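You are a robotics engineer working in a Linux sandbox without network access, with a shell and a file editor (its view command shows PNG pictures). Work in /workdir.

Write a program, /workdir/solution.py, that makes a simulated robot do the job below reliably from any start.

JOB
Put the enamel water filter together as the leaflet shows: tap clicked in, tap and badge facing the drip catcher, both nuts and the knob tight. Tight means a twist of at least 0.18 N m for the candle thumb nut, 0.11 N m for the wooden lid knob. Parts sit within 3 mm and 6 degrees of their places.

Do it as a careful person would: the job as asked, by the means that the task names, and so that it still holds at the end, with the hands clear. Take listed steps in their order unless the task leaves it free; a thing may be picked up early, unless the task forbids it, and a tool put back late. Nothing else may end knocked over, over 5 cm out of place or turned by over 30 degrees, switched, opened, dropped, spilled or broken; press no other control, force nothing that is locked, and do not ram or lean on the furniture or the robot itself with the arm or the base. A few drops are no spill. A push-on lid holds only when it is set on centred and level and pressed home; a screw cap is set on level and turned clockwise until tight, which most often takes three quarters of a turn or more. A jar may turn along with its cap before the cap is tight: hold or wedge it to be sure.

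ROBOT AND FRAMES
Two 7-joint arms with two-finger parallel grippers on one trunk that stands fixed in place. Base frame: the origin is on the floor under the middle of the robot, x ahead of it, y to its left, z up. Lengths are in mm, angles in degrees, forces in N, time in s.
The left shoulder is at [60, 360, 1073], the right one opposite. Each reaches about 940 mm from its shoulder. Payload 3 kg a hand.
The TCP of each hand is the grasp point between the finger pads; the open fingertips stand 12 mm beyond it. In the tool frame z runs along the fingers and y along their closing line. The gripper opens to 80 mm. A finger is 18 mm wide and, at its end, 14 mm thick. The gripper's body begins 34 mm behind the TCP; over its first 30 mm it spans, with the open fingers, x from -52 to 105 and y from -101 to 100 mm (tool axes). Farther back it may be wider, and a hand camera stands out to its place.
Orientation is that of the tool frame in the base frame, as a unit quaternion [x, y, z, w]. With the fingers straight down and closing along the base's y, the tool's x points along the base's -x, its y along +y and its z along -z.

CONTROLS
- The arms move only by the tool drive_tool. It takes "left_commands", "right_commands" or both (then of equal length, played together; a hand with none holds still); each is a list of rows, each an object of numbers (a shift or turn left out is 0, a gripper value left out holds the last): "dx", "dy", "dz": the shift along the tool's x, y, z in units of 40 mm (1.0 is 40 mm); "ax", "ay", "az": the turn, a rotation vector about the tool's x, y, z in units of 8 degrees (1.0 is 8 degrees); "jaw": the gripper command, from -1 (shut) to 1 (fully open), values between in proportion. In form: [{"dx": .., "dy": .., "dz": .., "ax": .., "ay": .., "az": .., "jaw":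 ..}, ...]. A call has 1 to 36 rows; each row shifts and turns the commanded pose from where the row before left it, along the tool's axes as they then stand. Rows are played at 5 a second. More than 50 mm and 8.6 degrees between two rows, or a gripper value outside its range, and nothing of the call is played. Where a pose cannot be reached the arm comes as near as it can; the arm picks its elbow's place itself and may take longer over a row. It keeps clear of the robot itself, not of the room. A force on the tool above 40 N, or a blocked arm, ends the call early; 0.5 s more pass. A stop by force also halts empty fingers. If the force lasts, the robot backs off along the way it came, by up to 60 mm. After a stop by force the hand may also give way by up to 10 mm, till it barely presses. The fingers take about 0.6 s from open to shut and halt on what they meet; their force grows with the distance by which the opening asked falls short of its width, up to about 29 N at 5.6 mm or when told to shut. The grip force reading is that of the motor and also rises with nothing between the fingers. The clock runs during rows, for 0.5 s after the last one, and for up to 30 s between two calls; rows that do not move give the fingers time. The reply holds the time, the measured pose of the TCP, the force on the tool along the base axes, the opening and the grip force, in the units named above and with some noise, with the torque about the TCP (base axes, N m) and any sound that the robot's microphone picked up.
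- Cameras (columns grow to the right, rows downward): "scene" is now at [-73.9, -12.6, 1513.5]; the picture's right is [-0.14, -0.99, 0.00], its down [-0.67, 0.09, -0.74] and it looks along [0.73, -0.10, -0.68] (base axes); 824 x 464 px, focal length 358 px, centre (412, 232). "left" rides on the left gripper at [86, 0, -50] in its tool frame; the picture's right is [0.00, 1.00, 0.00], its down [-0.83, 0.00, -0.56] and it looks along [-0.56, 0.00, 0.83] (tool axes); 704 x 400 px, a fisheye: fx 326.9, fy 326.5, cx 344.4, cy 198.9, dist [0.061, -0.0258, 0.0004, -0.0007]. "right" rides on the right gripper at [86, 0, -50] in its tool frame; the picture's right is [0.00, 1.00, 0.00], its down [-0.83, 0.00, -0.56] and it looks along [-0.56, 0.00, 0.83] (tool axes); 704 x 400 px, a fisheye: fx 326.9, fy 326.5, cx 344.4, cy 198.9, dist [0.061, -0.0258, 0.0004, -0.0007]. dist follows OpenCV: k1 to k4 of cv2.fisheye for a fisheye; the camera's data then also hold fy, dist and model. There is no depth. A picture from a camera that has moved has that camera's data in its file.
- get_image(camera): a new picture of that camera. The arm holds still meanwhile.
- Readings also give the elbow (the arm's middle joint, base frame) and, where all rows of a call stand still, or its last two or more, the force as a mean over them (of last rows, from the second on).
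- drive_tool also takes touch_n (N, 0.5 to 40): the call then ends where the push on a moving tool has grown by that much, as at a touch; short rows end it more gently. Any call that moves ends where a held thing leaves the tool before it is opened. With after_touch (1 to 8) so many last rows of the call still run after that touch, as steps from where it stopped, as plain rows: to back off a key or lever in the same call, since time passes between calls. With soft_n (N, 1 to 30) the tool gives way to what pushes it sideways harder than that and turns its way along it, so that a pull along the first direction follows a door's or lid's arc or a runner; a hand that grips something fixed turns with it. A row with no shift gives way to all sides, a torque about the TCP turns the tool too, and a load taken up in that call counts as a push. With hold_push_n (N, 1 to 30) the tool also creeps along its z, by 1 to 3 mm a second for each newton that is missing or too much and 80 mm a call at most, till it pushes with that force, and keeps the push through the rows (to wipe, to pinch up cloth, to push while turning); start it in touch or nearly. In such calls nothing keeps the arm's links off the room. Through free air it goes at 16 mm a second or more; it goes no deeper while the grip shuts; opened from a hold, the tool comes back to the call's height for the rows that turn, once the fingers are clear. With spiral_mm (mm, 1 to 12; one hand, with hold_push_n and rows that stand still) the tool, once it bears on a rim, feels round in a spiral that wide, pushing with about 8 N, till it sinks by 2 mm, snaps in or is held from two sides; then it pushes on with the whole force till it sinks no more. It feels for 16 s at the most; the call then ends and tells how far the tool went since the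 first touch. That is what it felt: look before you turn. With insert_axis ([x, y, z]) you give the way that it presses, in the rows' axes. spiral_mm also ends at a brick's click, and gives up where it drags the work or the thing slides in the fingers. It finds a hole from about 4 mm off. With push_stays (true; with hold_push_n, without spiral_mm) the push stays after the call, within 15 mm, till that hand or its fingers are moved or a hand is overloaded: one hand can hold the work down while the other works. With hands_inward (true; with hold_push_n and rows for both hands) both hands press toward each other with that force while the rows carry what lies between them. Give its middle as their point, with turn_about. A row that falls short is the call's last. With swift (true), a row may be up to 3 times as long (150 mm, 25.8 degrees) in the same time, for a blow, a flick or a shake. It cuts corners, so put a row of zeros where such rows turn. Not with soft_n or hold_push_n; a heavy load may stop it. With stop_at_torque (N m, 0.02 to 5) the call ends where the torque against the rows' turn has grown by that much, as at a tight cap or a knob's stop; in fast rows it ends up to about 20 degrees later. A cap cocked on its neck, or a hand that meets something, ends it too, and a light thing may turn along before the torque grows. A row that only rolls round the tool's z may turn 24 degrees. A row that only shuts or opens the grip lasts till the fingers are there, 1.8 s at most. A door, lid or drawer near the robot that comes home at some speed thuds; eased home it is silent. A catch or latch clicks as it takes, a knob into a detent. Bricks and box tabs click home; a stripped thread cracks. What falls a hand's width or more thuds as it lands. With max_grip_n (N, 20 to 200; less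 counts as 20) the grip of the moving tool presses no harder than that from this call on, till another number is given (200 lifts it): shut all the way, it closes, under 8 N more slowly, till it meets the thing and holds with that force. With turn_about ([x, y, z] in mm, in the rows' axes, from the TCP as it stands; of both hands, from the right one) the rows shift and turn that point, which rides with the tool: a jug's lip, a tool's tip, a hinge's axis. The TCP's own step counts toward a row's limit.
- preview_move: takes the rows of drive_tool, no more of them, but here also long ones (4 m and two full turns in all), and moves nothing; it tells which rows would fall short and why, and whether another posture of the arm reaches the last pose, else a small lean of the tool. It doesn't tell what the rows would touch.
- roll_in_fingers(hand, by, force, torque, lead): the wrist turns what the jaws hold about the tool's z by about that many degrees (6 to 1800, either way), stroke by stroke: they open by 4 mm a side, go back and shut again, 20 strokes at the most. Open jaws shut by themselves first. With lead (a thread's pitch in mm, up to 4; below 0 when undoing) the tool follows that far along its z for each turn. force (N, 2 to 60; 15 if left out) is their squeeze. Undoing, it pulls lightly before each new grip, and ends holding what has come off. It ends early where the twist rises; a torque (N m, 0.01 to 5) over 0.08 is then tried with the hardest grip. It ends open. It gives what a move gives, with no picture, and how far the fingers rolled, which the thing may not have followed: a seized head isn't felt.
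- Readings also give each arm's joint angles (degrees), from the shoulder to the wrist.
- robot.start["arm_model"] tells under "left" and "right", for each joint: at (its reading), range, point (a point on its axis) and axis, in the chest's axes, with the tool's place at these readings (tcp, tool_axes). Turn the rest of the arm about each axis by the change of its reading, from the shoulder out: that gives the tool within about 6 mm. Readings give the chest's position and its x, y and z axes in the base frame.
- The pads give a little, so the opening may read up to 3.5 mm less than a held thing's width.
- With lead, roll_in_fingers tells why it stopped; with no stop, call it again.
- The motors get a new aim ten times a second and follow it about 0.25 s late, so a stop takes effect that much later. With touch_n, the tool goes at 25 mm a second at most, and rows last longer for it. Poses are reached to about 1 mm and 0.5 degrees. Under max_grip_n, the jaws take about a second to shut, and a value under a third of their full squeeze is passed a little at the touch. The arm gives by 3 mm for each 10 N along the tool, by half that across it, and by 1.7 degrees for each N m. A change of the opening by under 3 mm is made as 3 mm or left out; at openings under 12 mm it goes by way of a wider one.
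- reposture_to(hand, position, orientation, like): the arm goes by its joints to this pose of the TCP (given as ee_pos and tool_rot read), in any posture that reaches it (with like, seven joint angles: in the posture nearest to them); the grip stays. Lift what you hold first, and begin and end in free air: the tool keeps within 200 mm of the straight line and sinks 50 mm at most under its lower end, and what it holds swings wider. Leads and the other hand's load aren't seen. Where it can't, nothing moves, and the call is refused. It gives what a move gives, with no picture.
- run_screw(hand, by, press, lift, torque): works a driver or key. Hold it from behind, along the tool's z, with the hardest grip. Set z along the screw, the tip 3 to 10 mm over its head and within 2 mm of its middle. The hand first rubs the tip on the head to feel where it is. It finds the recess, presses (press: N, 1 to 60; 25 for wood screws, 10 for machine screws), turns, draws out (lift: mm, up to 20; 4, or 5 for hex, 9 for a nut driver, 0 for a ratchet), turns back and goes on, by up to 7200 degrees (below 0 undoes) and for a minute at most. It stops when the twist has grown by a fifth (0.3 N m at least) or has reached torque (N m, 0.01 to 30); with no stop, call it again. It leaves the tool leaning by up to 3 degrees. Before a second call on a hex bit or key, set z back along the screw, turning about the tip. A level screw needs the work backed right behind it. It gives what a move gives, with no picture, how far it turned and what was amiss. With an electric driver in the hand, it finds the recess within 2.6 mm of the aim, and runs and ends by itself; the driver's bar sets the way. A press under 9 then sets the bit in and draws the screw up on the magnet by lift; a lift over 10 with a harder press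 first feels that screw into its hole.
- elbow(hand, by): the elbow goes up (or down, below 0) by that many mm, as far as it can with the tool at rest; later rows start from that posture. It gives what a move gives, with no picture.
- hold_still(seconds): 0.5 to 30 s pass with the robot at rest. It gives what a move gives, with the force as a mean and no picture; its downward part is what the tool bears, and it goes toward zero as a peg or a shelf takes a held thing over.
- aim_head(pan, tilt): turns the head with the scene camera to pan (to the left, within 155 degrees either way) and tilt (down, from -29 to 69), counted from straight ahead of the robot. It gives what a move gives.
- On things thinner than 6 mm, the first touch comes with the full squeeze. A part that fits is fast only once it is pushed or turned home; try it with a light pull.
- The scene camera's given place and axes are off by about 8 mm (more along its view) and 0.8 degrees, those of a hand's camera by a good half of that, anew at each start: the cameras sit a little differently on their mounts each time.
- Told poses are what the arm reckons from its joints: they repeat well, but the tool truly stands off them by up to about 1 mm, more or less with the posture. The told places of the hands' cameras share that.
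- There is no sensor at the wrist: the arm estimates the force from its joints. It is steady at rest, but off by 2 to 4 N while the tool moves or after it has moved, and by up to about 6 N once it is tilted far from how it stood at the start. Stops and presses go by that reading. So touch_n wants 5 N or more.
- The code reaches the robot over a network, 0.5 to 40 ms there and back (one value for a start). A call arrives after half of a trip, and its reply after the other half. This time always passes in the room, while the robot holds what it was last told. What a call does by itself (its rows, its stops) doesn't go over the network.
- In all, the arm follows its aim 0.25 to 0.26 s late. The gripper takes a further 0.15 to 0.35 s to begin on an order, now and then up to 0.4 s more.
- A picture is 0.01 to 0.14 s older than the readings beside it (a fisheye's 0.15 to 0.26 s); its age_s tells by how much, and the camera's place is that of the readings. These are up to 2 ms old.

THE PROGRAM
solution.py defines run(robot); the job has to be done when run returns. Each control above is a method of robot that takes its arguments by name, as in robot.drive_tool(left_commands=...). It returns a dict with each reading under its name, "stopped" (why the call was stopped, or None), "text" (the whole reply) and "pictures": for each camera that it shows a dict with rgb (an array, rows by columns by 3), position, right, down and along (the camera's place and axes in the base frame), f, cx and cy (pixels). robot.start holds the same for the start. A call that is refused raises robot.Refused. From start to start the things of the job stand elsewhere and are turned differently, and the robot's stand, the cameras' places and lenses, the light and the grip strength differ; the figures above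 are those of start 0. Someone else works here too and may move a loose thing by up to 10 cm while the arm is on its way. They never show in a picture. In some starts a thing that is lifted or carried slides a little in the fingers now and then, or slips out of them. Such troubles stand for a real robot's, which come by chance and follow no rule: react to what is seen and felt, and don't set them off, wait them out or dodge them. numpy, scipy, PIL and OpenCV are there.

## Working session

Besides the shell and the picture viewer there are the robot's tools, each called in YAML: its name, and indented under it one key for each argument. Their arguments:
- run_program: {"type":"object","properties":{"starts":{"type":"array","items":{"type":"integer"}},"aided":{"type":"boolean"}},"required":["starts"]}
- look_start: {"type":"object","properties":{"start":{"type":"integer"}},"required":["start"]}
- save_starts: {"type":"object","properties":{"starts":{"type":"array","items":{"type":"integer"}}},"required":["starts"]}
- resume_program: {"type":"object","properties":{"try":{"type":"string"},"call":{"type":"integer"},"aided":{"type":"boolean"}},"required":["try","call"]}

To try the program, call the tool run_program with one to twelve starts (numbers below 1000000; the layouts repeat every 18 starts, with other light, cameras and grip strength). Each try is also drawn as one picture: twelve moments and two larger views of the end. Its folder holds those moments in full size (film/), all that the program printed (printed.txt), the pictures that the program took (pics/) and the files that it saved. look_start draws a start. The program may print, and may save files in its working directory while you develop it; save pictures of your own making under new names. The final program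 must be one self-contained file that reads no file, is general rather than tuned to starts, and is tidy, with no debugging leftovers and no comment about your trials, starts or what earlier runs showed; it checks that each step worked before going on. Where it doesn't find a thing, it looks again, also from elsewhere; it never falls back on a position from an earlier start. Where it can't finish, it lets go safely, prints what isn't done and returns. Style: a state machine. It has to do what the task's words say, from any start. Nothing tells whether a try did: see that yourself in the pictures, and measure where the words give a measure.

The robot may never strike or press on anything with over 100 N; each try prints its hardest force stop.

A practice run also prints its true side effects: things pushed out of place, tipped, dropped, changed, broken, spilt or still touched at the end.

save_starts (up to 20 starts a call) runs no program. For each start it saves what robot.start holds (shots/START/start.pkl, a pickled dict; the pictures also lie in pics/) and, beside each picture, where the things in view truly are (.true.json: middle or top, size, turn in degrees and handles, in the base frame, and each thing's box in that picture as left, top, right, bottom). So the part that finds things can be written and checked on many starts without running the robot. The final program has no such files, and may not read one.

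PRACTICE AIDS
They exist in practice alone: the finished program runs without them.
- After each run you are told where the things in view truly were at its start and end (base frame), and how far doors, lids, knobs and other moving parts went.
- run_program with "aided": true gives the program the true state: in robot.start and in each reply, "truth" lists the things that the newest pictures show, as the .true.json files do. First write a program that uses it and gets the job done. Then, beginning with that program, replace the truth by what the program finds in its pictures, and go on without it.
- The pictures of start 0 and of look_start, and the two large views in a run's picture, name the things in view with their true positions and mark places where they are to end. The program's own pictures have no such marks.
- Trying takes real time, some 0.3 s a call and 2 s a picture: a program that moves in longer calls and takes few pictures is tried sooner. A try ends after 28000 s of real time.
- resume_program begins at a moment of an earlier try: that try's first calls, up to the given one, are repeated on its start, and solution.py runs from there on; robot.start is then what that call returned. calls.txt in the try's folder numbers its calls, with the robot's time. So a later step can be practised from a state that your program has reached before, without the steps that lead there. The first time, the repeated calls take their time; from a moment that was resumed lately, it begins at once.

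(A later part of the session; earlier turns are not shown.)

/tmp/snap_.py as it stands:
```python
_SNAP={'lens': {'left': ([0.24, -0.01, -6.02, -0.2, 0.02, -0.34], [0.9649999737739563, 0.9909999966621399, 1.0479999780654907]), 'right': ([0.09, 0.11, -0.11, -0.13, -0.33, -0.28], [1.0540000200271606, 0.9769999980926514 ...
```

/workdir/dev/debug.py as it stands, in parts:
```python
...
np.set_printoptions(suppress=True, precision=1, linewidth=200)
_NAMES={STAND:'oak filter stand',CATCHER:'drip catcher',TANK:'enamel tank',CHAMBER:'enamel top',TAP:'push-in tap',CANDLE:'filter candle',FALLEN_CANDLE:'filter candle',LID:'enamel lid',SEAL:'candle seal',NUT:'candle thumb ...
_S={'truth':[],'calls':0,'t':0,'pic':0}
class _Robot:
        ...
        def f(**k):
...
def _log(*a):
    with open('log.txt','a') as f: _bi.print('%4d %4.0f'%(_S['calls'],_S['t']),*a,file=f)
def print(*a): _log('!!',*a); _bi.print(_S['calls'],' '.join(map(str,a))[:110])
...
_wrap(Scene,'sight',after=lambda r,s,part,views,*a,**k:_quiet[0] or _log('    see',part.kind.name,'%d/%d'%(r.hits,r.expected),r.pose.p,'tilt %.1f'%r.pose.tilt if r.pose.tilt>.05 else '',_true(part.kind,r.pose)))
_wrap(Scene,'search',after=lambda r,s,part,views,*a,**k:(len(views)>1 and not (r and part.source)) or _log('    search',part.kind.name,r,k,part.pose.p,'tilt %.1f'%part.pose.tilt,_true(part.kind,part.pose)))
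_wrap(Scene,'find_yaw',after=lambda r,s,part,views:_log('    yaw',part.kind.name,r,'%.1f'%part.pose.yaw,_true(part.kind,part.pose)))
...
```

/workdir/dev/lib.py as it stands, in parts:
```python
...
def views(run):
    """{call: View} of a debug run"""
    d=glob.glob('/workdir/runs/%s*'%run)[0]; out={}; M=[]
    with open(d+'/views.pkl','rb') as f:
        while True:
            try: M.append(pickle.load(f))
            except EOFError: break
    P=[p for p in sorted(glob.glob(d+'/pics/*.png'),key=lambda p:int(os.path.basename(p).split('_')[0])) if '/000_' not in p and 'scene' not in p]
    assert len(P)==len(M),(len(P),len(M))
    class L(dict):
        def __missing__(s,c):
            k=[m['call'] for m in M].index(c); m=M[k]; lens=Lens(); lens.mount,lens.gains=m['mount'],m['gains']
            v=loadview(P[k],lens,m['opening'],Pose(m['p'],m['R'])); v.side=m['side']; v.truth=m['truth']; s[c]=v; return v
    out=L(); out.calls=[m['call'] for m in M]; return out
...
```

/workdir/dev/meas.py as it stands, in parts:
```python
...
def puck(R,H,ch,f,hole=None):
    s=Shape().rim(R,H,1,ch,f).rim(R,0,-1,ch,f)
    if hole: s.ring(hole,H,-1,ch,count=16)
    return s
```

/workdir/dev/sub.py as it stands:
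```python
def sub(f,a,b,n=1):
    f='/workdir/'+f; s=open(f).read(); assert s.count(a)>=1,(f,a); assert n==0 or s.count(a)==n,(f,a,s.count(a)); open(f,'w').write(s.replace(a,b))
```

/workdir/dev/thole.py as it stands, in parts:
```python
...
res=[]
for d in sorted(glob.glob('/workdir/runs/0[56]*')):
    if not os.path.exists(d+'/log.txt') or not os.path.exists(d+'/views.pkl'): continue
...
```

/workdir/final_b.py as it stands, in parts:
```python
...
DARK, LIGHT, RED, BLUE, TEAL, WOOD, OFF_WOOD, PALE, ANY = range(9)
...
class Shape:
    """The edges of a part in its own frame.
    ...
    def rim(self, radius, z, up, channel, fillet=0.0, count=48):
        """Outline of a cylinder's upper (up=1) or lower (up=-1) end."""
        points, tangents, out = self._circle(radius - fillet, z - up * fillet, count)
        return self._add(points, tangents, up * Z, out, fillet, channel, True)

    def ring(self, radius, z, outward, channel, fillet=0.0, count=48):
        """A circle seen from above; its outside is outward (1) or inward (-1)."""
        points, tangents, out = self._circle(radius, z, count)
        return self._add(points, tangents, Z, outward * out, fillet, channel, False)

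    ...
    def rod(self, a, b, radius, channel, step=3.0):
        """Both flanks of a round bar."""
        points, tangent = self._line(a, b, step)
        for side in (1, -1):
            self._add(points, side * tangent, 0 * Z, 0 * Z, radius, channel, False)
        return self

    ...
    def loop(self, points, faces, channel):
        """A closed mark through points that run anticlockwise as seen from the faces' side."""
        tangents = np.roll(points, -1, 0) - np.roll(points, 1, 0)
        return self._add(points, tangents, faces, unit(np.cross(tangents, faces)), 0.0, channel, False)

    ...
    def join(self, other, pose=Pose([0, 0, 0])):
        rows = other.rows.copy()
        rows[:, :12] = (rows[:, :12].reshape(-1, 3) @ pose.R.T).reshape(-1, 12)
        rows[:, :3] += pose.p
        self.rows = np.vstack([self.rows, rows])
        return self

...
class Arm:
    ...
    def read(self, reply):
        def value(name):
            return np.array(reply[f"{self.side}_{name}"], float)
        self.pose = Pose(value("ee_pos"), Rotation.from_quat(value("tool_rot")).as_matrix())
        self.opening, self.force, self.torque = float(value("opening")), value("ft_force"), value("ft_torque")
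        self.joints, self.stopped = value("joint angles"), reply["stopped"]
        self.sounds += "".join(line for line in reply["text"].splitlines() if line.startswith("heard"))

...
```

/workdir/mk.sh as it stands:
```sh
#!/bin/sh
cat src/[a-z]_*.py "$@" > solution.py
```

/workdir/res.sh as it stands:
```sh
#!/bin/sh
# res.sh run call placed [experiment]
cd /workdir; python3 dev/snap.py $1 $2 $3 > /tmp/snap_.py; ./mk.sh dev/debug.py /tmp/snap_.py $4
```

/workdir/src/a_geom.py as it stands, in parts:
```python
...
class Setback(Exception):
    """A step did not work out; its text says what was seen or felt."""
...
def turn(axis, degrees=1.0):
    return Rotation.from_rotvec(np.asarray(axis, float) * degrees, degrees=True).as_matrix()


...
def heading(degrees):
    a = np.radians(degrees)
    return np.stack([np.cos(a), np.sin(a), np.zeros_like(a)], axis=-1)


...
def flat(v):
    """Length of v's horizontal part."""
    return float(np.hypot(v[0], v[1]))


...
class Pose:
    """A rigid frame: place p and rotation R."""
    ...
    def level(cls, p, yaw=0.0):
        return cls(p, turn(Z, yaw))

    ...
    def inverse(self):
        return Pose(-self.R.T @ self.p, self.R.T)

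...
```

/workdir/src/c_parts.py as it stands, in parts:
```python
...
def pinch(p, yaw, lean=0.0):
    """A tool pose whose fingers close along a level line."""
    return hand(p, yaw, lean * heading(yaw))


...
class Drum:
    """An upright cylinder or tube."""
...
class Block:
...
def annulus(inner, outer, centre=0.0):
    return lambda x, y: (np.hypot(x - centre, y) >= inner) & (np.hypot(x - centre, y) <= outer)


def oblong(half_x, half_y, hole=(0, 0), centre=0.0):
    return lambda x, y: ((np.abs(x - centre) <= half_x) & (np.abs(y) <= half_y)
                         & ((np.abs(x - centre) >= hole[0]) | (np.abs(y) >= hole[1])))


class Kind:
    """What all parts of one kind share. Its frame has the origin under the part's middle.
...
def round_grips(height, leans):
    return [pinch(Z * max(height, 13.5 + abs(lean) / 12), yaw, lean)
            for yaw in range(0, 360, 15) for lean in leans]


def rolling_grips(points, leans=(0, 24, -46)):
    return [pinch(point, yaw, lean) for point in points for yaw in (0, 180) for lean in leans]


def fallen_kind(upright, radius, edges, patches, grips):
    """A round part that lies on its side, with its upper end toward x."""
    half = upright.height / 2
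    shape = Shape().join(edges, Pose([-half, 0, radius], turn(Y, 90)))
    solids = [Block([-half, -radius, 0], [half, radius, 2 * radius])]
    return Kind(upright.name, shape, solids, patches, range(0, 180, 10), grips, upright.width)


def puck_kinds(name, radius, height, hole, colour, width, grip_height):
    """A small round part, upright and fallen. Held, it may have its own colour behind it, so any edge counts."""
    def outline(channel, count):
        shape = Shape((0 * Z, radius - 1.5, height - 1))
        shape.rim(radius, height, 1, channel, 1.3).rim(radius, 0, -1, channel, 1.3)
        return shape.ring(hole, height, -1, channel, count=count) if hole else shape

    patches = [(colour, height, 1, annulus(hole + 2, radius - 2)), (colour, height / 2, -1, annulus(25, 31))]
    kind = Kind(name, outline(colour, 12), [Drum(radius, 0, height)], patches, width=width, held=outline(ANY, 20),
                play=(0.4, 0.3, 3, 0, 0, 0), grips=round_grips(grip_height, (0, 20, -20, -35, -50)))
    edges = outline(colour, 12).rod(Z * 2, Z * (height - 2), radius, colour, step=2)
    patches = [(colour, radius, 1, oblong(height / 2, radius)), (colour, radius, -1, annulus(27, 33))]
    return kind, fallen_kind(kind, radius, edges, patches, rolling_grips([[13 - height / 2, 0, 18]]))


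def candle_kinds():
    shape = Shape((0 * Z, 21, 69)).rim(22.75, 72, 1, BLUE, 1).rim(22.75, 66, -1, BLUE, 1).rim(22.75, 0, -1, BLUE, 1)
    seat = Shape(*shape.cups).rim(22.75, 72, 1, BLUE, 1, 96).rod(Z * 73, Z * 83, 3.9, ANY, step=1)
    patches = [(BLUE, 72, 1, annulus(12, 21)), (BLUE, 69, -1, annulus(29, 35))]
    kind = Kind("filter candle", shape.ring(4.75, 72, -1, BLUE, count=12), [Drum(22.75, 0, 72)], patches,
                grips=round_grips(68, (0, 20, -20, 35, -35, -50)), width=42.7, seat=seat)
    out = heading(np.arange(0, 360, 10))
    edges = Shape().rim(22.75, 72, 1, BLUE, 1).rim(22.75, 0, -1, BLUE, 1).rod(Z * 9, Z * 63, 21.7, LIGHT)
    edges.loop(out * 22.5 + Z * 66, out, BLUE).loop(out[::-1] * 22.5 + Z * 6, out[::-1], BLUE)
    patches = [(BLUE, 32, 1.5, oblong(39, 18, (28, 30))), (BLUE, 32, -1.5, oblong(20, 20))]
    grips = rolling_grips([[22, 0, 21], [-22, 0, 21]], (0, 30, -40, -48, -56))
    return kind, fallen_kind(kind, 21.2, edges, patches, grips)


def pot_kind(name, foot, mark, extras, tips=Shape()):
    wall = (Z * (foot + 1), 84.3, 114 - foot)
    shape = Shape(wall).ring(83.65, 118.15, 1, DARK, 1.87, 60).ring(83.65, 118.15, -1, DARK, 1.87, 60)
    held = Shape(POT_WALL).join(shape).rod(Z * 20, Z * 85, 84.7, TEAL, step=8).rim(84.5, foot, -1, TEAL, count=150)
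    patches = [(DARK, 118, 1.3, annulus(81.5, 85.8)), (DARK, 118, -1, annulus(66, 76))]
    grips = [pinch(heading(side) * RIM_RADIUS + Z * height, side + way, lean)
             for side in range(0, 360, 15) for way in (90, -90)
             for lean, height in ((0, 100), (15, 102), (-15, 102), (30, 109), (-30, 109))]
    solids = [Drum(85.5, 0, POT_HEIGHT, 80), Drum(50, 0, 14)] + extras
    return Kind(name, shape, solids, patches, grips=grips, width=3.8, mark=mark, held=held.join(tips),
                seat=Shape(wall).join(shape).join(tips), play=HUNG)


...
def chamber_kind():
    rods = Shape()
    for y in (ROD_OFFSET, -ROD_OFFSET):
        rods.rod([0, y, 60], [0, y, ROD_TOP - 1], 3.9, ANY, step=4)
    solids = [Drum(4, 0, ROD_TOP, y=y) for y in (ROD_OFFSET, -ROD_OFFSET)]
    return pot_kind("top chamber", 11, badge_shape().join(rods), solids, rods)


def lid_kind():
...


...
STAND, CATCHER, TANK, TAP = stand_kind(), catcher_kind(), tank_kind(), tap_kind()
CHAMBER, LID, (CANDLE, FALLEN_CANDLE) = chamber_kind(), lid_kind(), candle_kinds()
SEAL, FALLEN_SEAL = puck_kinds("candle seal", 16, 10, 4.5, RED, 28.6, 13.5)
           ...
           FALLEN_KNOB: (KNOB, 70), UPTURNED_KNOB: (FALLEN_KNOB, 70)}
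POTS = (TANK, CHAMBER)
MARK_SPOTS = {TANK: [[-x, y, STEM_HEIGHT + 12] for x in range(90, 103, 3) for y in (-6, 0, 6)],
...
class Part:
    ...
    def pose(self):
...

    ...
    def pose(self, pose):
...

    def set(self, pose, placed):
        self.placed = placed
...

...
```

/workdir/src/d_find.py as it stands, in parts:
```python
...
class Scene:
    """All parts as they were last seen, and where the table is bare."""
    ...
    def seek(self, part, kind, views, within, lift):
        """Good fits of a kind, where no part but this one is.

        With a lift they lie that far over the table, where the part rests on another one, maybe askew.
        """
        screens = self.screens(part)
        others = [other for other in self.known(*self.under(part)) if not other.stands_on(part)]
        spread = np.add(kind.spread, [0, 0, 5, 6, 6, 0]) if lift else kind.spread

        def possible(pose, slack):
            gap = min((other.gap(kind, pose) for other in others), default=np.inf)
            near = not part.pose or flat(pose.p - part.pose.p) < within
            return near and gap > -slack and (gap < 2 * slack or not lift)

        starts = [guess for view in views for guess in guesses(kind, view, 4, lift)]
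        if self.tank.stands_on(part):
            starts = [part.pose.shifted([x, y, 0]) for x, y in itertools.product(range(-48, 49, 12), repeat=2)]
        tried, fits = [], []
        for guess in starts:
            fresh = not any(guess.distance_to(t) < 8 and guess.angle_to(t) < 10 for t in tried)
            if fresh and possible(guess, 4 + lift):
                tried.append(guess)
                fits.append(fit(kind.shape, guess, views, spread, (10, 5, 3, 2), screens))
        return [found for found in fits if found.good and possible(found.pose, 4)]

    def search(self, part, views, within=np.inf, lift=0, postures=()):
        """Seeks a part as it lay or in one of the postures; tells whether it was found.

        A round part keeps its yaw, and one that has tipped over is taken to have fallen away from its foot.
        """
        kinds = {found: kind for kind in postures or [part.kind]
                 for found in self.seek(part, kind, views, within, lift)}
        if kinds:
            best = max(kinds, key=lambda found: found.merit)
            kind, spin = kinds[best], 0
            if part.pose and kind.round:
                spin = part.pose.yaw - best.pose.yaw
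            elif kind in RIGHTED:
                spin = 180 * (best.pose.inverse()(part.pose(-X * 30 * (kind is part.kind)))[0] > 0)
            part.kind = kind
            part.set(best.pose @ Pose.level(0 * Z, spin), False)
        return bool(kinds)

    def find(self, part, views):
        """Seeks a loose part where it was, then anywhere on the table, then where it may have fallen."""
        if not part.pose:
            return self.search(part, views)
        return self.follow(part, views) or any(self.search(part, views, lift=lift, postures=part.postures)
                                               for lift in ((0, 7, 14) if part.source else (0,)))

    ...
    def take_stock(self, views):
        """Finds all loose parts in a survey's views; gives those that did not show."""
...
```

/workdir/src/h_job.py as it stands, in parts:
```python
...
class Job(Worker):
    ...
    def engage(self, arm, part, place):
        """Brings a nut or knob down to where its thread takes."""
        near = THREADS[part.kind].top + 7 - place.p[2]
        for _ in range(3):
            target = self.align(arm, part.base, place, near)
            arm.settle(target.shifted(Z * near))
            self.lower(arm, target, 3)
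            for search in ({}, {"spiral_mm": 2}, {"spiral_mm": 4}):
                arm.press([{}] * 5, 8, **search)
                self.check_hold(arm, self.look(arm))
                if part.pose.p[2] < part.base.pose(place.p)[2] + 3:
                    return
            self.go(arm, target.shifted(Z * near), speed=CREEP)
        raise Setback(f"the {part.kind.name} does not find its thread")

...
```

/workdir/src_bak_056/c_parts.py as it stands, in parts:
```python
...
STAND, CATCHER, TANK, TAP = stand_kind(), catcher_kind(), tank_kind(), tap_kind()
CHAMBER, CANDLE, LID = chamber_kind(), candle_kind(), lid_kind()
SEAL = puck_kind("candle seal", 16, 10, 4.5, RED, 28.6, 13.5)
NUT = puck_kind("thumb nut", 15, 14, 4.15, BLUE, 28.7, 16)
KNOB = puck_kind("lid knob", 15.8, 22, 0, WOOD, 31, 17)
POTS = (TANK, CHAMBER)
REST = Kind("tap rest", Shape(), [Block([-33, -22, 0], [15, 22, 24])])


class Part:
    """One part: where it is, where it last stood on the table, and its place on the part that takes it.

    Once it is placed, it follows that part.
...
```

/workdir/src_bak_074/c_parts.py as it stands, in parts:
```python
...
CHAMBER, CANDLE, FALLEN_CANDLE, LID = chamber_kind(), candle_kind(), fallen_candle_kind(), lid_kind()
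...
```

```bash
cd /workdir && for s in 20 21 24; do echo "--- $s"; grep -v "route\|== " runs/076_start$s/log.txt | cut -c1-175 | grep -v "search.*True {'lift': 0, 'postures" | sed 's/, .postures.*>\]//' | awk 'NR>3' | grep "TRUTH\|plan\|!!\|STOP\|heard\|lowered\|search\|stock\|hold" | cut -c1-170; done
```

```text
--- 20
  30   39   plan lid knob 7.7 right [ 774. -217.  748.] yaw -30 lean 24 -> [ 776. -312.  751.] yaw 135 lean 46
  50  102     hold lid knob True 39/41 [7.1 0.  6.5] [  0.3 -18.9  -0.1] err [-0.2  0.2 -0.8] yaw -161.0 tilt 70
  52  109    lowered to -0.5 above [ 775.  -311.2  749.1] F [-1.1 -0.2  3.3] open 31.2
  56  114     search lid knob False {} [ 776.5 -312.5  730. ] tilt 0.0 err [ 3.5  4.5 -0.2] yaw -168.0 tilt 85
  59  116     search lid knob True {} [ 772.9 -317.1  730. ] tilt 0.0 err [-0.1 -0.1 -0.2] yaw -167.4 tilt 85
  59  116   plan thumb nut 8.1 right [ 718. -119.  748.] yaw -30 lean 24 -> [ 687. -199.  750.] yaw 75 lean 46
  74  157     hold thumb nut True 38/38 [10.   0.1 13.9] [ -0.  -20.5   0.4] err [ 0.1  0.1 -0.5] yaw 27.8 tilt 70
  76  164    lowered to -0.2 above [ 688.3 -199.4  749.3] F [ 0.6 -1.9  0.8] open 28.0
  80  169   plan candle seal 7.7 right [ 632. -359.  748.] yaw 75 lean 24 -> [ 706. -414.  751.] yaw 75 lean 46
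  98  208     hold candle seal True 24/32 [ 9.9 -0.2 17.8] [  0.3 -20.2  -0.2] err [ 0.3  0.4 -0.2] yaw -9.0 tilt 70
 100  215    lowered to -0.4 above [ 705.2 -414.2  750.7] F [ 0.5 -1.2  0.6] open 26.0
 104  220     search candle seal False {} [ 703.9 -420.3  730. ] tilt 0.0 err [ 1.9 20.7 11. ] yaw -39.0
 104  220     search candle seal False {} [ 703.9 -420.3  730. ] tilt 0.0 err [ 1.9 20.7 11. ] yaw -39.0
 108  224     search candle seal False {} [ 703.9 -420.3  730. ] tilt 0.0 err [ 1.9 20.7 11. ] yaw -39.0
 108  224     search candle seal False {} [ 703.9 -420.3  730. ] tilt 0.0 err [ 1.9 20.7 11. ] yaw -39.0
 112  228     search candle seal False {} [ 703.9 -420.3  730. ] tilt 0.0 err [ 1.9 20.7 11. ] yaw -39.0
 112  228     search candle seal False {} [ 703.9 -420.3  730. ] tilt 0.0 err [ 1.9 20.7 11. ] yaw -39.0
 113  229 !! setback the candle seal is not where it was seen last
 115  232 TRUTH laid [(' seal', [552, -81, 735], 0), (' seal', [702, -441, 735], 0), ('b nut', [591, 131, 737], 0), ('b nut', [683, -204, 744], 90), (' knob', [773, -317,
 144  269   stock missing []
 144  269   plan lid knob 8.2 right [ 772. -317.  748.] yaw 135 lean 46 -> [ 666. -328.  748.] yaw 135 lean 24
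 159  309     hold lid knob True 13/17 [-3.6 -0.   0.6] [-0.4 23.9  0.1] err [-0.9  0.6 -0.5] tilt 16
 161  316    lowered to -1.9 above [ 665.5 -328.3  748.6] F [-1.8 -0.6  7.5] open 30.8
 165  322   plan thumb nut 8.1 right [ 684. -198.  748.] yaw 77 lean 46 -> [ 705. -112.  748.] yaw 77 lean 24
 181  346     hold thumb nut True 16/17 [-4.4 -0.1 -0.6] [ 0.2 24.2 -0.4] err [ 0.4 -0.1  0.2] tilt 20
 183  354    lowered to 0.1 above [ 704.3 -110.9  747.9] F [0.  0.1 0.5] open 28.8
 189  362 TRUTH end [(' seal', [552, -81, 735], 0), (' seal', [702, -441, 735], 0), ('b nut', [591, 131, 737], 0), ('b nut', [704, -108, 737], 0), (' knob', [666, -329, 7
--- 21
  31   42   plan lid knob 8.5 right [ 755. -311.  748.] yaw 60 lean 24 -> [ 668. -528.  751.] yaw -75 lean 46
  46   99     hold lid knob True 39/41 [ 5.  -0.   8.5] [  0.1 -18.5  -0. ] err [-0.2  1.3 -0. ] yaw 163.0 tilt 70
  48  107    lowered to -0.6 above [ 668.9 -528.9  752. ] F [-1.7 -1.2 -0.6] open 31.1
  52  112   plan thumb nut 9.5 left [ 620. -171.  748.] yaw -60 lean 24 -> [635. 531. 750.] yaw -45 lean 46
  71  152     hold thumb nut True 39/39 [11.2  0.  14.9] [ -0.1 -20.   -0. ] err [-0.9  0.1 -0.7] yaw 167.8 tilt 70
  73  160    lowered to -1.1 above [636.9 529.9 748.5] F [-2.3 -0.6  5.6] open 29.0
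  77  166   plan candle seal 8.1 right [ 754. -481.  748.] yaw 90 lean 46 -> [ 776. -408.  751.] yaw 90 lean 24
  96  203     hold candle seal True 10/27 [-16.3  -0.   13.3] [-0.2 20.   0.2] err [0.5 0.1 1.6] yaw -173.8 tilt 69
  98  210    lowered to 1.7 above [ 776.1 -408.2  753.1] F [-1.4 -1.2 -0.1] open 25.6
 102  215     search candle seal False {} [ 776.  -401.7  730. ] tilt 0.0 err [  1.  -21.7  11. ] yaw -166.0
 102  215     search candle seal False {} [ 776.  -401.7  730. ] tilt 0.0 err [  1.  -21.7  11. ] yaw -166.0
 106  219     search candle seal False {} [ 776.  -401.7  730. ] tilt 0.0 err [  1.  -21.7  11. ] yaw -166.0
 106  219     search candle seal False {} [ 776.  -401.7  730. ] tilt 0.0 err [  1.  -21.7  11. ] yaw -166.0
 110  223     search candle seal True {} [ 684.  -354.2  730. ] tilt 0.0 err [ 4.  -7.2 11. ] yaw -6.1
 112  227 TRUTH laid [(' seal', [680, -347, 735], 0), (' seal', [775, -380, 735], 0), ('b nut', [633, 533, 744], 90), ('b nut', [626, -448, 737], 0), (' knob', [673, -526
 142  265   stock missing []
 142  265   plan lid knob 9.4 right [ 674. -524.  748.] yaw -77 lean 24 -> [ 776. -513.  748.] yaw 88 lean 46
 160  313     hold lid knob True 28/28 [ 5.1  0.1 -0. ] [  0.1 -15.7  -0.3] err [-0.4  0.2  1.7] tilt 156
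 162  320    lowered to 2.3 above [ 776.8 -513.3  750.7] F [-1.2 -0.3  1.2] open 30.4
 166  325 !! stand_up: the lid knob is upside down
 197  366   stock missing []
 197  366   plan lid knob 7.9 right [ 780. -509.  748.] yaw -62 lean 24 -> [ 704. -528.  751.] yaw 58 lean 46
 212  409     hold lid knob True 39/39 [ 2.7 -0.1  8.9] [ -0.2 -19.1   0.1] err [ 0.4  1.  -2.9] yaw 27.0 tilt 110
 214  416    lowered to -2.9 above [ 703.2 -528.7  751.4] F [-0.2 -1.8  5.4] open 30.8
 218  422   plan lid knob 8.2 right [ 704. -528.  748.] yaw 58 lean 24 -> [ 702. -531.  748.] yaw 58 lean 46
 227  436     search candle seal False {} [ 776.  -379.7  730. ] tilt 0.0 err [1.  0.3 0. ]
 236  448     hold lid knob True 29/31 [ 6.  -0.2 -0.4] [ -0.1 -15.8   0.4] err [-0.2  0.3 -0.4] tilt 20
 238  456    lowered to 0.1 above [ 703.  -530.3  747.5] F [ 0.1 -0.3  0.8] open 30.8
 242  461   plan thumb nut 8.6 left [628. 537. 748.] yaw -46 lean 24 -> [630. 463. 748.] yaw -31 lean 46
 260  489     hold thumb nut True 46/49 [ 6.6 -0.   0.8] [ -0.  -15.8   0.1] err [-0.7  0.7  0.7] tilt 160
 262  496    lowered to -0.7 above [631.4 462.7 746.9] F [ 1.7 -0.1  0.1] open 29.0
 268  503 TRUTH end [(' seal', [680, -347, 735], 0), (' seal', [775, -380, 735], 0), ('b nut', [629, 464, 737], 180), ('b nut', [626, -448, 737], 0), (' knob', [705, -532
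--- 24
  30   39   plan lid knob 9.2 right [560. -67. 748.] yaw 150 lean 46 -> [ 776. -474.  751.] yaw 15 lean 24
  48  104     hold lid knob True 44/52 [-8.   0.   4.7] [ 0.6 18.7 -0.4] err [0.7 0.5 0.6] yaw -11.1 tilt 70
  50  112    lowered to -0.0 above [ 775.8 -474.6  751.2] F [-1.7  1.1  8.3] open 30.8
  54  117   plan thumb nut 9.4 right [ 573. -239.  748.] yaw 120 lean 46 -> [ 688. -532.  750.] yaw 120 lean 24
  72  154     hold thumb nut True 40/44 [-14.5   0.    9.2] [-0.5 19.8  0.3] err [0.  0.1 1. ] yaw 53.1 tilt 70
  74  161    lowered to 0.4 above [ 689.1 -532.6  750.2] F [-0.4  1.1  0.9] open 29.3
  78  166   plan candle seal 10.0 right [ 654. -296.  748.] yaw -90 lean 46 -> [ 634. -354.  751.] yaw 105 lean 24
 100  209     search candle seal False {} [ 581.9 -176.8  730. ] tilt 0.0 err [-0.1 -0.8  0. ]
 100  209     hold candle seal True 21/35 [-17.   -0.   12.7] [ 0.3 19.6 -0.2] err [-0.2  0.8  0.4] yaw -75.0 tilt 70
 102  217    lowered to 0.7 above [ 633.9 -354.9  751.4] F [-0.5  1.6  0.4] open 27.7
 106  222     search candle seal False {} [ 631.9 -347.7  730. ] tilt 0.0 err [  2.9 -18.7  11. ] yaw -77.0
 109  224     search candle seal False {} [ 631.9 -347.7  730. ] tilt 0.0 err [  2.9 -18.7  11. ] yaw -77.0
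 109  224     search candle seal False {} [ 631.9 -347.7  730. ] tilt 0.0 err [  2.9 -18.7  11. ] yaw -77.0
 112  227     search candle seal False {} [ 631.9 -347.7  730. ] tilt 0.0 err [  2.9 -18.7  11. ] yaw -77.0
 112  227     search candle seal False {} [ 631.9 -347.7  730. ] tilt 0.0 err [  2.9 -18.7  11. ] yaw -77.0
 113  228 !! setback the candle seal is not where it was seen last
 115  232 TRUTH laid [(' seal', [629, -329, 735], 0), (' seal', [582, -176, 735], 0), ('b nut', [687, -529, 744], 90), ('b nut', [693, -387, 737], 0), (' knob', [778, -48
 144  268   stock missing []
 144  268   plan lid knob NONE
 144  268   plan lid knob 3.8 right [ 776. -481.  748.] yaw 17 lean 0 -> [ 774. -529.  748.] yaw 32 lean 0
 158  319     hold lid knob True 28/28 [ 0.4  0.  -1.1] [-0.2 -0.3 -0. ] err [-0.1 -0.3  1. ] yaw -179.9 tilt 90
 160  327    lowered to 1.3 above [ 774.5 -528.6  748.2] F [-0.9  0.6  0.5] open 30.8
 164  332   plan lid knob 10.0 right [ 774. -529.  748.] yaw 32 lean 24 -> [ 758. -417.  748.] yaw -88 lean 46
 173  345     search stand False {} [740.2 -28.6 730. ] tilt 0.0 err [ 0.2 -0.6  0. ] yaw -0.3
 173  345     search thumb nut False {} [ 693.1 -387.5  730. ] tilt 0.0 err [ 0.1 -0.5  0. ]
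 182  360     hold lid knob True 36/36 [ 5.7 -0.  -1.6] [ -0.3 -16.   -0.2] err [-0.2 -0.7  0.6] tilt 20
 184  367    lowered to 0.6 above [ 757.8 -416.5  747.4] F [-3.5 -0.1  2.1] open 30.8
 188  372   plan thumb nut 8.7 right [ 683. -524.  748.] yaw -61 lean 24 -> [ 685. -472.  748.] yaw -76 lean 46
 206  400     hold thumb nut True 51/51 [6.7 0.2 0.7] [  0.2 -15.9  -0. ] err [ 0.1 -0.   1.4] tilt 159
 208  407    lowered to -1.4 above [ 686.6 -474.   746. ] F [-1.6  0.1  6.9] open 29.3
 214  416 TRUTH end [(' seal', [629, -329, 735], 0), (' seal', [582, -176, 735], 0), ('b nut', [687, -471, 737], 180), ('b nut', [693, -387, 737], 0), (' knob', [760, -42
```

```bash
cd /workdir && cat > /tmp/ed3.py <<'EOF'
import sys; sys.path.insert(0,'/workdir/dev')
from sub import sub
c='src/c_parts.py'
s=open(c).read()
a=s.index('def rolling_grips('); b=s.index('def pot_kind(')
s=s[:a]+'''def rolling_grips(points, leans=(0, 24, -46)):
    return [pinch(point, yaw, lean) for point in points for yaw in (0, 180) for lean in leans]


def puck_kind(name, radius, height, hole, colour, width, grip_height):
    """A small round part. Held, it may stand out against its own colour, so any edge counts then."""
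    def outline(channel, count):
        shape = Shape((0 * Z, radius - 1.5, height - 1))
        shape.rim(radius, height, 1, channel, 1.3).rim(radius, 0, -1, channel, 1.3)
        return shape.ring(hole, height, -1, channel, count=count) if hole else shape

    patches = [(colour, height, 1, annulus(hole + 2, radius - 2)), (colour, height / 2, -1, annulus(25, 31))]
    return Kind(name, outline(colour, 12), [Drum(radius, 0, height)], patches, width=width, held=outline(ANY, 20),
                play=(0.4, 0.3, 3, 0, 0, 0), grips=round_grips(grip_height, (0, 20, -20, -35, -50)))


def candle_kind():
    shape = Shape((0 * Z, 21, 69)).rim(22.75, 72, 1, BLUE, 1).rim(22.75, 66, -1, BLUE, 1).rim(22.75, 0, -1, BLUE, 1)
    seat = Shape(*shape.cups).rim(22.75, 72, 1, BLUE, 1, 96).rod(Z * 73, Z * 83, 3.9, ANY, step=1)
    patches = [(BLUE, 72, 1, annulus(12, 21)), (BLUE, 69, -1, annulus(29, 35))]
    return Kind("filter candle", shape.ring(4.75, 72, -1, BLUE, count=12), [Drum(22.75, 0, 72)], patches,
                grips=round_grips(68, (0, 20, -20, 35, -35, -50)), width=42.7, seat=seat)


def fallen_kind(upright, radius, edges, patches, grips):
    """A round part that lies on its side, with its upper end toward x."""
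    half = upright.height / 2
    shape = Shape().join(edges, Pose([-half, 0, radius], turn(Y, 90)))
    solids = [Block([-half, -radius, 0], [half, radius, 2 * radius])]
    return Kind(upright.name, shape, solids, patches, range(0, 180, 10), grips, upright.width)


def fallen_puck_kind(puck, colour):
    radius, height = puck.radius, puck.height
    edges = Shape().join(puck.shape).rod(Z * 2, Z * (height - 2), radius, colour, step=2)
    patches = [(colour, radius, 1, oblong(height / 2, radius)), (colour, radius, -1, annulus(27, 33))]
    return fallen_kind(puck, radius, edges, patches, rolling_grips([[13 - height / 2, 0, 18]]))


def fallen_candle_kind(candle):
    out = heading(np.arange(0, 360, 10))
    edges = Shape().rim(22.75, 72, 1, BLUE, 1).rim(22.75, 0, -1, BLUE, 1).rod(Z * 9, Z * 63, 21.7, LIGHT)
    edges.loop(out * 22.5 + Z * 66, out, BLUE).loop(out[::-1] * 22.5 + Z * 6, out[::-1], BLUE)
    patches = [(BLUE, 32, 1.5, oblong(39, 18, (28, 30))), (BLUE, 32, -1.5, oblong(20, 20))]
    grips = rolling_grips([[22, 0, 21], [-22, 0, 21]], (0, 30, -40, -48, -56))
    return fallen_kind(candle, 21.2, edges, patches, grips)


'''+s[b:]
a=s.index('CHAMBER, LID, (CANDLE'); b=s.index('POTS = (TANK')
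s=s[:a]+'''CHAMBER, CANDLE, LID = chamber_kind(), candle_kind(), lid_kind()
SEAL = puck_kind("candle seal", 16, 10, 4.5, RED, 28.6, 13.5)
NUT = puck_kind("thumb nut", 15, 14, 4.15, BLUE, 28.7, 16)
KNOB = puck_kind("lid knob", 15.8, 22, 0, WOOD, 31, 17)
FALLEN_CANDLE = fallen_candle_kind(CANDLE)
FALLEN_NUT, FALLEN_KNOB = fallen_puck_kind(NUT, BLUE), fallen_puck_kind(KNOB, WOOD)
UPTURNED_KNOB = Kind(KNOB.name, KNOB.shape, KNOB.solids, KNOB.patches, grips=rolling_grips([Z * 18]), width=KNOB.width)
# What a fallen part becomes in a quarter turn, and by how many degrees the hand has to roll it for that.
RIGHTED = {FALLEN_CANDLE: (CANDLE, 90), FALLEN_NUT: (NUT, 70),
           FALLEN_KNOB: (KNOB, 70), UPTURNED_KNOB: (FALLEN_KNOB, 70)}
'''+s[b:]
open(c,'w').write(s)
sub('dev/debug.py',"FALLEN_SEAL:'candle seal',","")
EOF
python3 /tmp/ed3.py; ./mk.sh; python3 dev/unused.py; cat > dev/tpost.py <<'EOF'
from lib import *
from multiprocessing import Pool
NAMES={CANDLE:'filter candle',NUT:'candle thumb',KNOB:'wooden lid knob'}
def one(a):
    run,lo,hi=a; V=views(run); calls=[c for c in V.calls if lo<c<=hi]; vs=[V[c] for c in calls]
    last=V[[c for c in V.calls if c>hi][0]]
    lens={}
    for c in V.calls:
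        if c>hi and len(lens)<2 and c<hi+400: lens.setdefault(V[c].side,V[c].lens)
    for v in vs: v.lens=lens.get(v.side,v.lens)
    sc=Scene(); sc.calibrated=len(lens)==2; sc.take_stock(vs); out=[]
    T=[t for v in vs for t in v.truth]
    for part in (*sc.nuts,sc.knob,*sc.candles):
        if not part.pose: out.append((run,part.kind.name,'missing')); continue
        t=min((t for t in T if t['name'].startswith(NAMES[part.kind])),key=lambda t:flat(part.pose.p-t['centre']),default=None)
        m=[max(((f.merit,round(f.support,2),round(flat(f.pose.p-part.pose.p))) for f in sc.seek(part,k,vs,np.inf,0)),default=None) for k in part.postures]
        out.append((run,part.kind.name,t and t['tilt'],m))
    return out
jobs=[]
for d in sorted(glob.glob('/workdir/runs/0[56]*')):
    if not os.path.exists(d+'/views.pkl') or not os.path.exists(d+'/log.txt'): continue
    L=[l for l in open(d+'/log.txt') if 'stock missing []' in l]
    if L and int(L[0].split()[0])<40: jobs.append((os.path.basename(d),0,int(L[0].split()[0])))
jobs=jobs[-40:]
def safe(a):
    try: return one(a)
    except Exception as e: return [(a[0],'ERR',repr(e)[:50])]
with Pool(os.cpu_count()) as P: R=sum(P.map(safe,jobs),[])
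print(len(R))
for r in R:
    if len(r)<4 or r[3][1]: print(r)
EOF
cd dev && time python3 tpost.py | cut -c1-150 | tail -40
```

```text
[] 2163
Still running in the background as job /tmp/bash_jobs.1000/80de870ea9f6 (pid 16840).
```

```bash
cd /workdir && ./mk.sh dev/debug.py; nproc
```

```text
2
```

resume_program:
  try: "076_start21"
  call: 266
  aided: true

```text
start 21: the program ran to its end; ended at 1798 s after 837 calls; force stops 0; side effects: none; picture: runs/077_start21/film.png
truly, at the start (base frame, mm): oak filter stand middle [749.0, -21.0, 767.0], turned -86.0 degrees; drip catcher middle [644.0, 161.0, 741.0], turned -108.0 degrees; enamel tank middle [867.0, 218.0, 790.0], turned -79.0 degrees; enamel top chamber middle [886.0, -240.0, 790.0], turned -1.0 degrees; candle seal middle [680.0, -347.0, 735.0], turned 58.0 degrees; filter candle middle [733.0, -210.0, 766.0], turned -129.0 degrees; candle seal middle [753.0, -481.0, 735.0], turned 164.0 degrees; filter candle middle [592.0, -249.0, 766.0], turned 36.0 degrees; enamel lid middle [799.0, 433.0, 755.0], turned 178.0 degrees; push-in tap middle [682.0, 292.0, 772.0], turned -95.0 degrees; candle thumb nut middle [619.0, -171.0, 737.0], turned -117.0 degrees; candle thumb nut middle [626.0, -448.0, 737.0], turned 77.0 degrees; wooden lid knob middle [755.0, -311.0, 741.0], turned 12.0 degrees
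truly, at the end (base frame, mm): oak filter stand middle [664.0, -48.0, 767.0], turned -89.0 degrees; drip catcher middle [560.0, -49.0, 755.0], turned -89.0 degrees; enamel tank middle [708.0, -47.0, 856.0], turned -89.0 degrees; enamel top chamber middle [708.0, -45.0, 966.0], turned -88.0 degrees; filter candle middle [708.0, -6.0, 966.0], turned -39.0 degrees; filter candle middle [710.0, -85.0, 966.0], turned 54.0 degrees; enamel lid middle [799.0, 433.0, 755.0], turned 178.0 degrees; push-in tap middle [590.0, -50.0, 837.0], turned -89.0 degrees; candle thumb nut middle [708.0, -6.0, 1009.0], turned 103.0 degrees; candle thumb nut middle [626.0, -448.0, 737.0], turned 77.0 degrees; wooden lid knob middle [705.0, -532.0, 741.0], turned -159.0 degrees; tap rest middle [674.0, 293.0, 742.0], turned -95.0 degrees; bean packet middle [728.0, 740.0, 750.0], turned -6.0 degrees
truly, parts that move: yellow mailer right inner wall turns from 90 (shut) to 0 (open) degrees: 0 at the start, 0 to 0 on the way, 0 at the end
433 fit_nuts: the fingers did not close on the thumb nut
511 fit_nuts: the fingers did not close on the thumb nut
600 fit_nuts: the fingers did not close on the thumb nut
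673 fit_nuts: the fingers did not close on the thumb nut
754 fit_nuts: the fingers did not close on the thumb nut
833 fit_nuts: the fingers did not close on the thumb nut
837 Not done: lid, lid knob, thumb nut, thumb nut
```

```bash
cd /workdir && cat /tmp/bash_jobs.1000/80de870ea9f6/stdout | tail -42; tail -4 /tmp/bash_jobs.1000/80de870ea9f6/stderr; awk '$1>=345 && $1<=520' runs/077_start21/log.txt | grep -v "route\|see \|turn " | cut -c1-160 | head -50
```

```text
[] 2163
200
('057_start126', 'lid knob', 0, [(63.5, 0.97, 0), (35.5, 0.7, 5)])
('057_start127', 'lid knob', 0, [(72.0, 1.0, 0), (48.0, 0.74, 4)])
('057_start130', 'lid knob', 0, [(47.0, 0.99, 0), (33.0, 0.75, 4)])
('057_start136', 'thumb nut', 0, [(96.0, 0.99, 0), (37.5, 0.7, 331)])
('057_start136', 'thumb nut', 0, [(90.0, 1.0, 0), (39.0, 0.72, 7)])
('058_start102', 'filter candle', 'missing')
('058_start102', 'filter candle', 'missing')
('063_start2016', 'lid knob', 0, [(67.0, 0.97, 0), (35.0, 0.68, 5)])
('063_start2017', 'lid knob', 0, [(72.0, 1.0, 0), (44.0, 0.72, 4)])
('065_start2021', 'thumb nut', 'missing')
('065_start2021', 'filter candle', 'missing')
('067_start2021', 'thumb nut', 'missing')
('067_start2021', 'filter candle', 'missing')
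('068_start2021', 'thumb nut', 'missing')
('068_start2021', 'filter candle', 'missing')
('069_start1026', 'lid knob', None, [(63.5, 0.96, 0), (23.0, 0.63, 5)])
('069_start1027', 'lid knob', None, [(72.0, 1.0, 0), (51.0, 0.76, 4)])
('069_start1030', 'lid knob', None, [(48.0, 1.0, 0), (40.0, 0.8, 4)])

real	13m41.303s
user	25m20.503s
sys	0m2.320s
 348 1074     hold filter candle True 64/67 [ 0.3 -0.1 -0.2] [ 0.1 -0.1 -0.1] err [-0.1  0.1  0.1]
 355 1099    lowered to 0.2 above [706.3  -6.1 998.1] F [-0.8 -0.6  1.2] open 44.5
 360 1107    confirm filter candle True
 360 1107   plan filter candle 3.6 right [ 592. -250.  798.] yaw 75 lean 0 -> [709. -85. 998.] yaw 92 lean 0
 378 1140     hold filter candle True 66/66 [-0.1  0.1 -0.1] [ 0.1 -0.   0.5] err [0.3 0.1 0.3]
 381 1142     hold filter candle True 64/66 [-0.2 -0.1 -0.2] [ 0.2 -0.1  0.5] err [ 0.3 -0.3  0.2]
 385 1165    lowered to 0.0 above [709.6 -86.1 998.2] F [-1.  -0.2 -0.4] open 43.0
 390 1173    confirm filter candle True
 390 1173 == fit_nuts
 397 1180   plan thumb nut 2.9 left [629. 464. 746.] yaw 0 lean 0 -> [ 708.   -6. 1025.] yaw -103 lean 0
 415 1214     hold thumb nut True 35/54 [-0.1  0.1  0.8] [-0.1 -0.1  0.3] err [ 0.7  1.  -1. ] tilt 180
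 421 1219     hold thumb nut True 31/53 [0.  0.2 0.5] [-0.1 -0.1  0.3] err [ 0.1  0.8 -0.9] tilt 180
 424 1225    lowered to -2.3 above [ 706.4   -5.9 1023.2] F [ 0.9 -4.1  0.9] open 28.8
 425 1226    pressed {} [ 706.4   -5.7 1018. ] [ 0.5 -2.4  6.8]
 427 1227     hold thumb nut True 35/54 [-0.   0.1  0.5] [-0.1 -0.1  0.3] err [ 0.4  0.3 -0.5] tilt 180
 433 1239 !! fit_nuts: the fingers did not close on the thumb nut
 433 1239 == recover
 436 1255 == take_stock
 458 1284   stock missing []
 465 1290 == stand_up
 465 1290 == place_stand
 465 1290 == place_catcher
 465 1290 == place_tank
 465 1290 == fit_tap
 465 1290 == place_chamber
 465 1290 == place_seals
 465 1290 == place_candles
 465 1290 == fit_nuts
 472 1297   plan thumb nut 5.3 right [ 706.   -5. 1018.] yaw 90 lean 1 -> [ 707.   -5. 1025.] yaw 77 lean 0
 488 1321     hold thumb nut True 41/53 [-0.  -0.1 -1. ] [ 0.3  0.3 -0. ] err [0.5 0.5 0.3] tilt 178
 494 1326     hold thumb nut True 41/53 [ 0.1 -0.1 -1.1] [ 0.3  0.3 -0. ] err [-0.4  0.9 -0.2] tilt 178
 498 1329     hold thumb nut True 42/54 [ 0.1 -0.  -1.2] [ 0.3  0.3 -0. ] err [0.4 0.4 0.3] tilt 178
 500 1334    lowered to -3.4 above [ 706.6   -6.4 1021.1] F [-2.2  0.2  1.4] open 28.8
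 501 1336    pressed {} [ 706.8   -5.8 1017.1] [-2.6 -1.3  7.4]
 503 1337     hold thumb nut True 40/53 [ 0.1 -0.1 -1.3] [ 0.3  0.3 -0. ] err [-0.1  1.1  0.4] tilt 178
 511 1349 !! fit_nuts: the fingers did not close on the thumb nut
 511 1349 == recover
 514 1363 == take_stock
```

```bash
cd /workdir && cat > dev/tpress.py <<'EOF'
import glob,re,numpy as np
R={'thumb nut':[],'lid knob':[]}
vec=lambda s:np.array(re.search(r'\[([^\]]*)\]',s).group(1).split(),float)
for f in sorted(glob.glob('/workdir/runs/0[567]*/log.txt')):
    L=open(f).read().splitlines()
    for i,l in enumerate(L):
        if 'pressed' in l and 'lowered to' in L[i-1]:
            low=L[i-1]; tz=vec(low)[2]-float(low.split('lowered to')[1].split()[0])
            h0=[x for x in L[i-6:i] if ' hold ' in x]; h1=[x for x in L[i+1:i+5] if ' hold ' in x]
            if not h0 or not h1: continue
            k='thumb nut' if 'thumb nut' in h1[0] else 'lid knob'
            R[k].append((round(vec(l)[2]-tz-(vec(h1[0])[2]-vec(h0[-1])[2]),1),f.split('/')[-2]))
for k,r in R.items():
    r.sort(); print(k,len(r),np.percentile([x[0] for x in r],[5,25,50,75,95]).round(1)); print([(float(a),b) for a,b in r[:14]])
EOF
python3 dev/tpress.py
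```

```text
thumb nut 126 [-1.   0.2  0.4  0.7  4.9]
[(-7.6, '077_start21'), (-7.5, '077_start21'), (-7.4, '077_start21'), (-7.4, '077_start21'), (-7.3, '077_start21'), (-7.2, '077_start21'), (-1.0, '051_start57'), (-0.8, '051_start87'), (-0.6, '051_start82'), (-0.4, '051_start63'), (-0.3, '056_start102'), (-0.3, '057_start129'), (-0.2, '054_start92'), (-0.2, '054_start98')]
lid knob 59 [0.  0.5 0.7 1.  5.8]
[(-0.7, '069_start1023'), (-0.4, '063_start2018'), (0.0, '051_start73'), (-0.0, '057_start130'), (0.1, '069_start1028'), (0.2, '051_start77'), (0.2, '069_start1029'), (0.3, '056_start105'), (0.3, '056_start115'), (0.3, '056_start118'), (0.3, '057_start131'), (0.4, '056_start74'), (0.4, '056_start96'), (0.4, '057_start132')]
```

```bash
cd /workdir && cat > /tmp/ed4.py <<'EOF'
import sys; sys.path.insert(0,'/workdir/dev')
from sub import sub
c='src/c_parts.py'
sub(c,'''def fallen_candle_kind(candle):''','''def upturned_kind(puck):
    return Kind(puck.name, puck.shape, puck.solids, puck.patches, grips=rolling_grips([Z * 18]), width=puck.width,
                held=puck.held, play=puck.play)


def fallen_candle_kind(candle):''')
s=open(c).read()
a=s.index('UPTURNED_KNOB = Kind('); b=s.index('POTS = (TANK')
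s=s[:a]+'''UPTURNED_NUT, UPTURNED_KNOB = upturned_kind(NUT), upturned_kind(KNOB)
# What a fallen part becomes in a quarter turn, and by how many degrees the hand has to roll it for that.
RIGHTED = {FALLEN_CANDLE: (CANDLE, 90), FALLEN_NUT: (NUT, 70), FALLEN_KNOB: (KNOB, 70),
           UPTURNED_NUT: (FALLEN_NUT, 70), UPTURNED_KNOB: (FALLEN_KNOB, 70)}
'''+s[b:]
open(c,'w').write(s)
sub('src/h_job.py','''                if part.pose.p[2] < part.base.pose(place.p)[2] + 3:
                    return
''','''                above = part.pose.p[2] - part.base.pose(place.p)[2]
                if above < -4.5 and part.kind is NUT:
                    part.kind = UPTURNED_NUT
                    raise Setback("the thumb nut slides over the thread, as one does that is upside down")
                if above < 3:
                    return
''')
d='src/d_find.py'
s=open(d).read()
a=s.index('        kinds = {found: kind for kind in postures'); b=s.index('    def find(self, part, views):')
s=s[:a]+'''        fits = {kind: found for kind in postures or [part.kind] if (found := self.seek(part, kind, views, within, lift))}
        if not fits:
            return False
        kind = max(fits, key=lambda each: fits[each].hits - 0.75 * fits[each].expected)
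        pose, spin = fits[kind].pose, 0
        if part.pose and kind.round:
            spin = part.pose.yaw - pose.yaw
        elif kind in RIGHTED:
            spin = 180 * (pose.inverse()(part.pose(-X * 300 * (kind is part.kind)))[0] > 0)
        part.kind = kind
        part.set(pose @ Pose.level(0 * Z, spin), False)
        return True

'''+s[b:]
s=s.replace('''        return [found for found in fits if found.good and possible(found.pose, 4)]
''','''        return max((f for f in fits if f.good and possible(f.pose, 4)), key=lambda f: f.merit, default=None)
''').replace('''"""Good fits of a kind, where no part but this one is.

        With a lift they lie that far''','''"""The best fit of a kind where no part but this one is, or None.

        With a lift it lies that far''').replace('''        fits = {kind: found for kind in postures or [part.kind] if (found := self.seek(part, kind, views, within, lift))}
''','''        fits = {kind: self.seek(part, kind, views, within, lift) for kind in postures or [part.kind]}
        fits = {kind: found for kind, found in fits.items() if found}
''')
open(d,'w').write(s)
sub('dev/debug.py',"FALLEN_NUT:'candle thumb nut',","FALLEN_NUT:'candle thumb nut',UPTURNED_NUT:'candle thumb nut',")
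sub('dev/debug.py',"_log('    search',part.kind.name,r,k,","_log('    search',part.kind.name,r,'fallen' if part.kind in RIGHTED else '',k.get('lift',''),")
EOF
python3 /tmp/ed4.py; ./mk.sh; python3 dev/unused.py; ./res.sh 077_start21 390 -c1; sed -n '388,392p' runs/077_start21/calls.txt; head -1 runs/077_start21/calls.txt; grep -c . runs/077_start21/calls.txt
```

```text
[] 2173
388 709.7 s hold_still
389 709.7 s get_image
390 711.6 s drive_tool
391 712.6 s hold_still
392 712.6 s get_image
1 1.2 s drive_tool
1103
```

```bash
cd /workdir && sed -n '654,658p' runs/077_start21/calls.txt; cut -c1-900 /tmp/snap_.py
```

```text
654 1172.0 s drive_tool
655 1173.1 s hold_still
656 1173.1 s get_image
657 1174.7 s drive_tool
658 1176.0 s drive_tool
_SNAP={'lens': {'left': ([3.99, 3.14, -1.89, -0.17, 0.17, 0.52], [1.0180000066757202, 0.9739999771118164, 1.0089999437332153]), 'right': ([-2.08, -4.11, -2.44, -0.18, 0.31, 0.37], [1.0219999551773071, 0.9750000238418579, 1.003999948501587])}, 'T': {'oak filter stand': [([664.0, -48.0, 767.0], -89.0)], 'drip catcher': [([560.0, -49.0, 755.0], -89.0)], 'enamel tank': [([707.0, -47.0, 856.0], -89.0)], 'enamel top chamber': [([708.0, -46.0, 966.0], -88.0)], 'candle seal': [([707.0, -7.0, 925.0], 45.0), ([709.0, -85.0, 925.0], -147.0)], 'filter candle': [([706.0, -7.0, 966.0], -38.0), ([710.0, -86.0, 966.0], 54.0)], 'enamel lid': [([799.0, 433.0, 755.0], 178.0)], 'push-in tap': [([589.0, -50.0, 837.0], -89.0)], 'candle thumb nut': [([629.0, 464.0, 737.0], -156.0), ([626.0, -448.0, 737.0], 77.0)], 'wooden lid knob': [([705.0, -532.0, 741.0], -159.0)], 'tap rest': [([674.0, 293.0, 742.0], -95.0
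```

resume_program:
  try: "077_start21"
  call: 656
  aided: true

```text
start 21: the program ran to its end; ended at 2421 s after 866 calls; force stops 0; side effects: wf tap on the floor; picture: runs/078_start21/film.png
truly, at the start (base frame, mm): oak filter stand middle [749.0, -21.0, 767.0], turned -86.0 degrees; drip catcher middle [644.0, 161.0, 741.0], turned -108.0 degrees; enamel tank middle [867.0, 218.0, 790.0], turned -79.0 degrees; enamel top chamber middle [886.0, -240.0, 790.0], turned -1.0 degrees; candle seal middle [680.0, -347.0, 735.0], turned 58.0 degrees; filter candle middle [733.0, -210.0, 766.0], turned -129.0 degrees; candle seal middle [753.0, -481.0, 735.0], turned 164.0 degrees; filter candle middle [592.0, -249.0, 766.0], turned 36.0 degrees; enamel lid middle [799.0, 433.0, 755.0], turned 178.0 degrees; push-in tap middle [682.0, 292.0, 772.0], turned -95.0 degrees; candle thumb nut middle [619.0, -171.0, 737.0], turned -117.0 degrees; candle thumb nut middle [626.0, -448.0, 737.0], turned 77.0 degrees; wooden lid knob middle [755.0, -311.0, 741.0], turned 12.0 degrees
truly, at the end (base frame, mm): oak filter stand middle [662.0, -48.0, 767.0], turned -89.0 degrees; drip catcher middle [646.0, 161.0, 741.0], turned -110.0 degrees; enamel tank middle [705.0, -49.0, 856.0], turned -92.0 degrees; enamel top chamber middle [705.0, -50.0, 966.0], turned -97.0 degrees; candle seal middle [606.0, -396.0, 735.0], turned 54.0 degrees; filter candle middle [710.0, -12.0, 956.0], turned -52.0 degrees; candle seal middle [775.0, -380.0, 735.0], turned 166.0 degrees; filter candle middle [700.0, -89.0, 956.0], turned 43.0 degrees; enamel lid middle [799.0, 433.0, 755.0], turned 178.0 degrees; push-in tap middle [601.0, -48.0,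 29.0], turned -87.0 degrees; candle thumb nut middle [711.0, -11.0, 1009.0], turned -133.0 degrees; candle thumb nut middle [700.0, -88.0, 1009.0], turned -159.0 degrees; wooden lid knob middle [705.0, -532.0, 741.0], turned -159.0 degrees; tap rest middle [674.0, 293.0, 742.0], turned -95.0 degrees; bean packet middle [728.0, 740.0, 750.0], turned -6.0 degrees
truly, parts that move: yellow mailer right inner wall turns from 90 (shut) to 0 (open) degrees: 0 at the start, 0 to 0 on the way, 0 at the end; yellow mailer right outer wall turns from 90 (shut) to 0 (open) degrees: -0 at the start, -0 to -0 on the way, -0 at the end; yellow mailer right front ear turns from 90 (shut) to 0 (open) degrees: -0 at the start, -0 to -0 on the way, -0 at the end
52 fit_nuts: the thumb nut slides over the thread, as one does that is upside down
616 square_up: the tap and the badge do not show
667 square_up: the tap and the badge do not show
716 square_up: the tap and the badge do not show
765 square_up: the tap and the badge do not show
814 square_up: the tap and the badge do not show
864 square_up: the tap and the badge do not show
865 Not done: lid, lid knob
```

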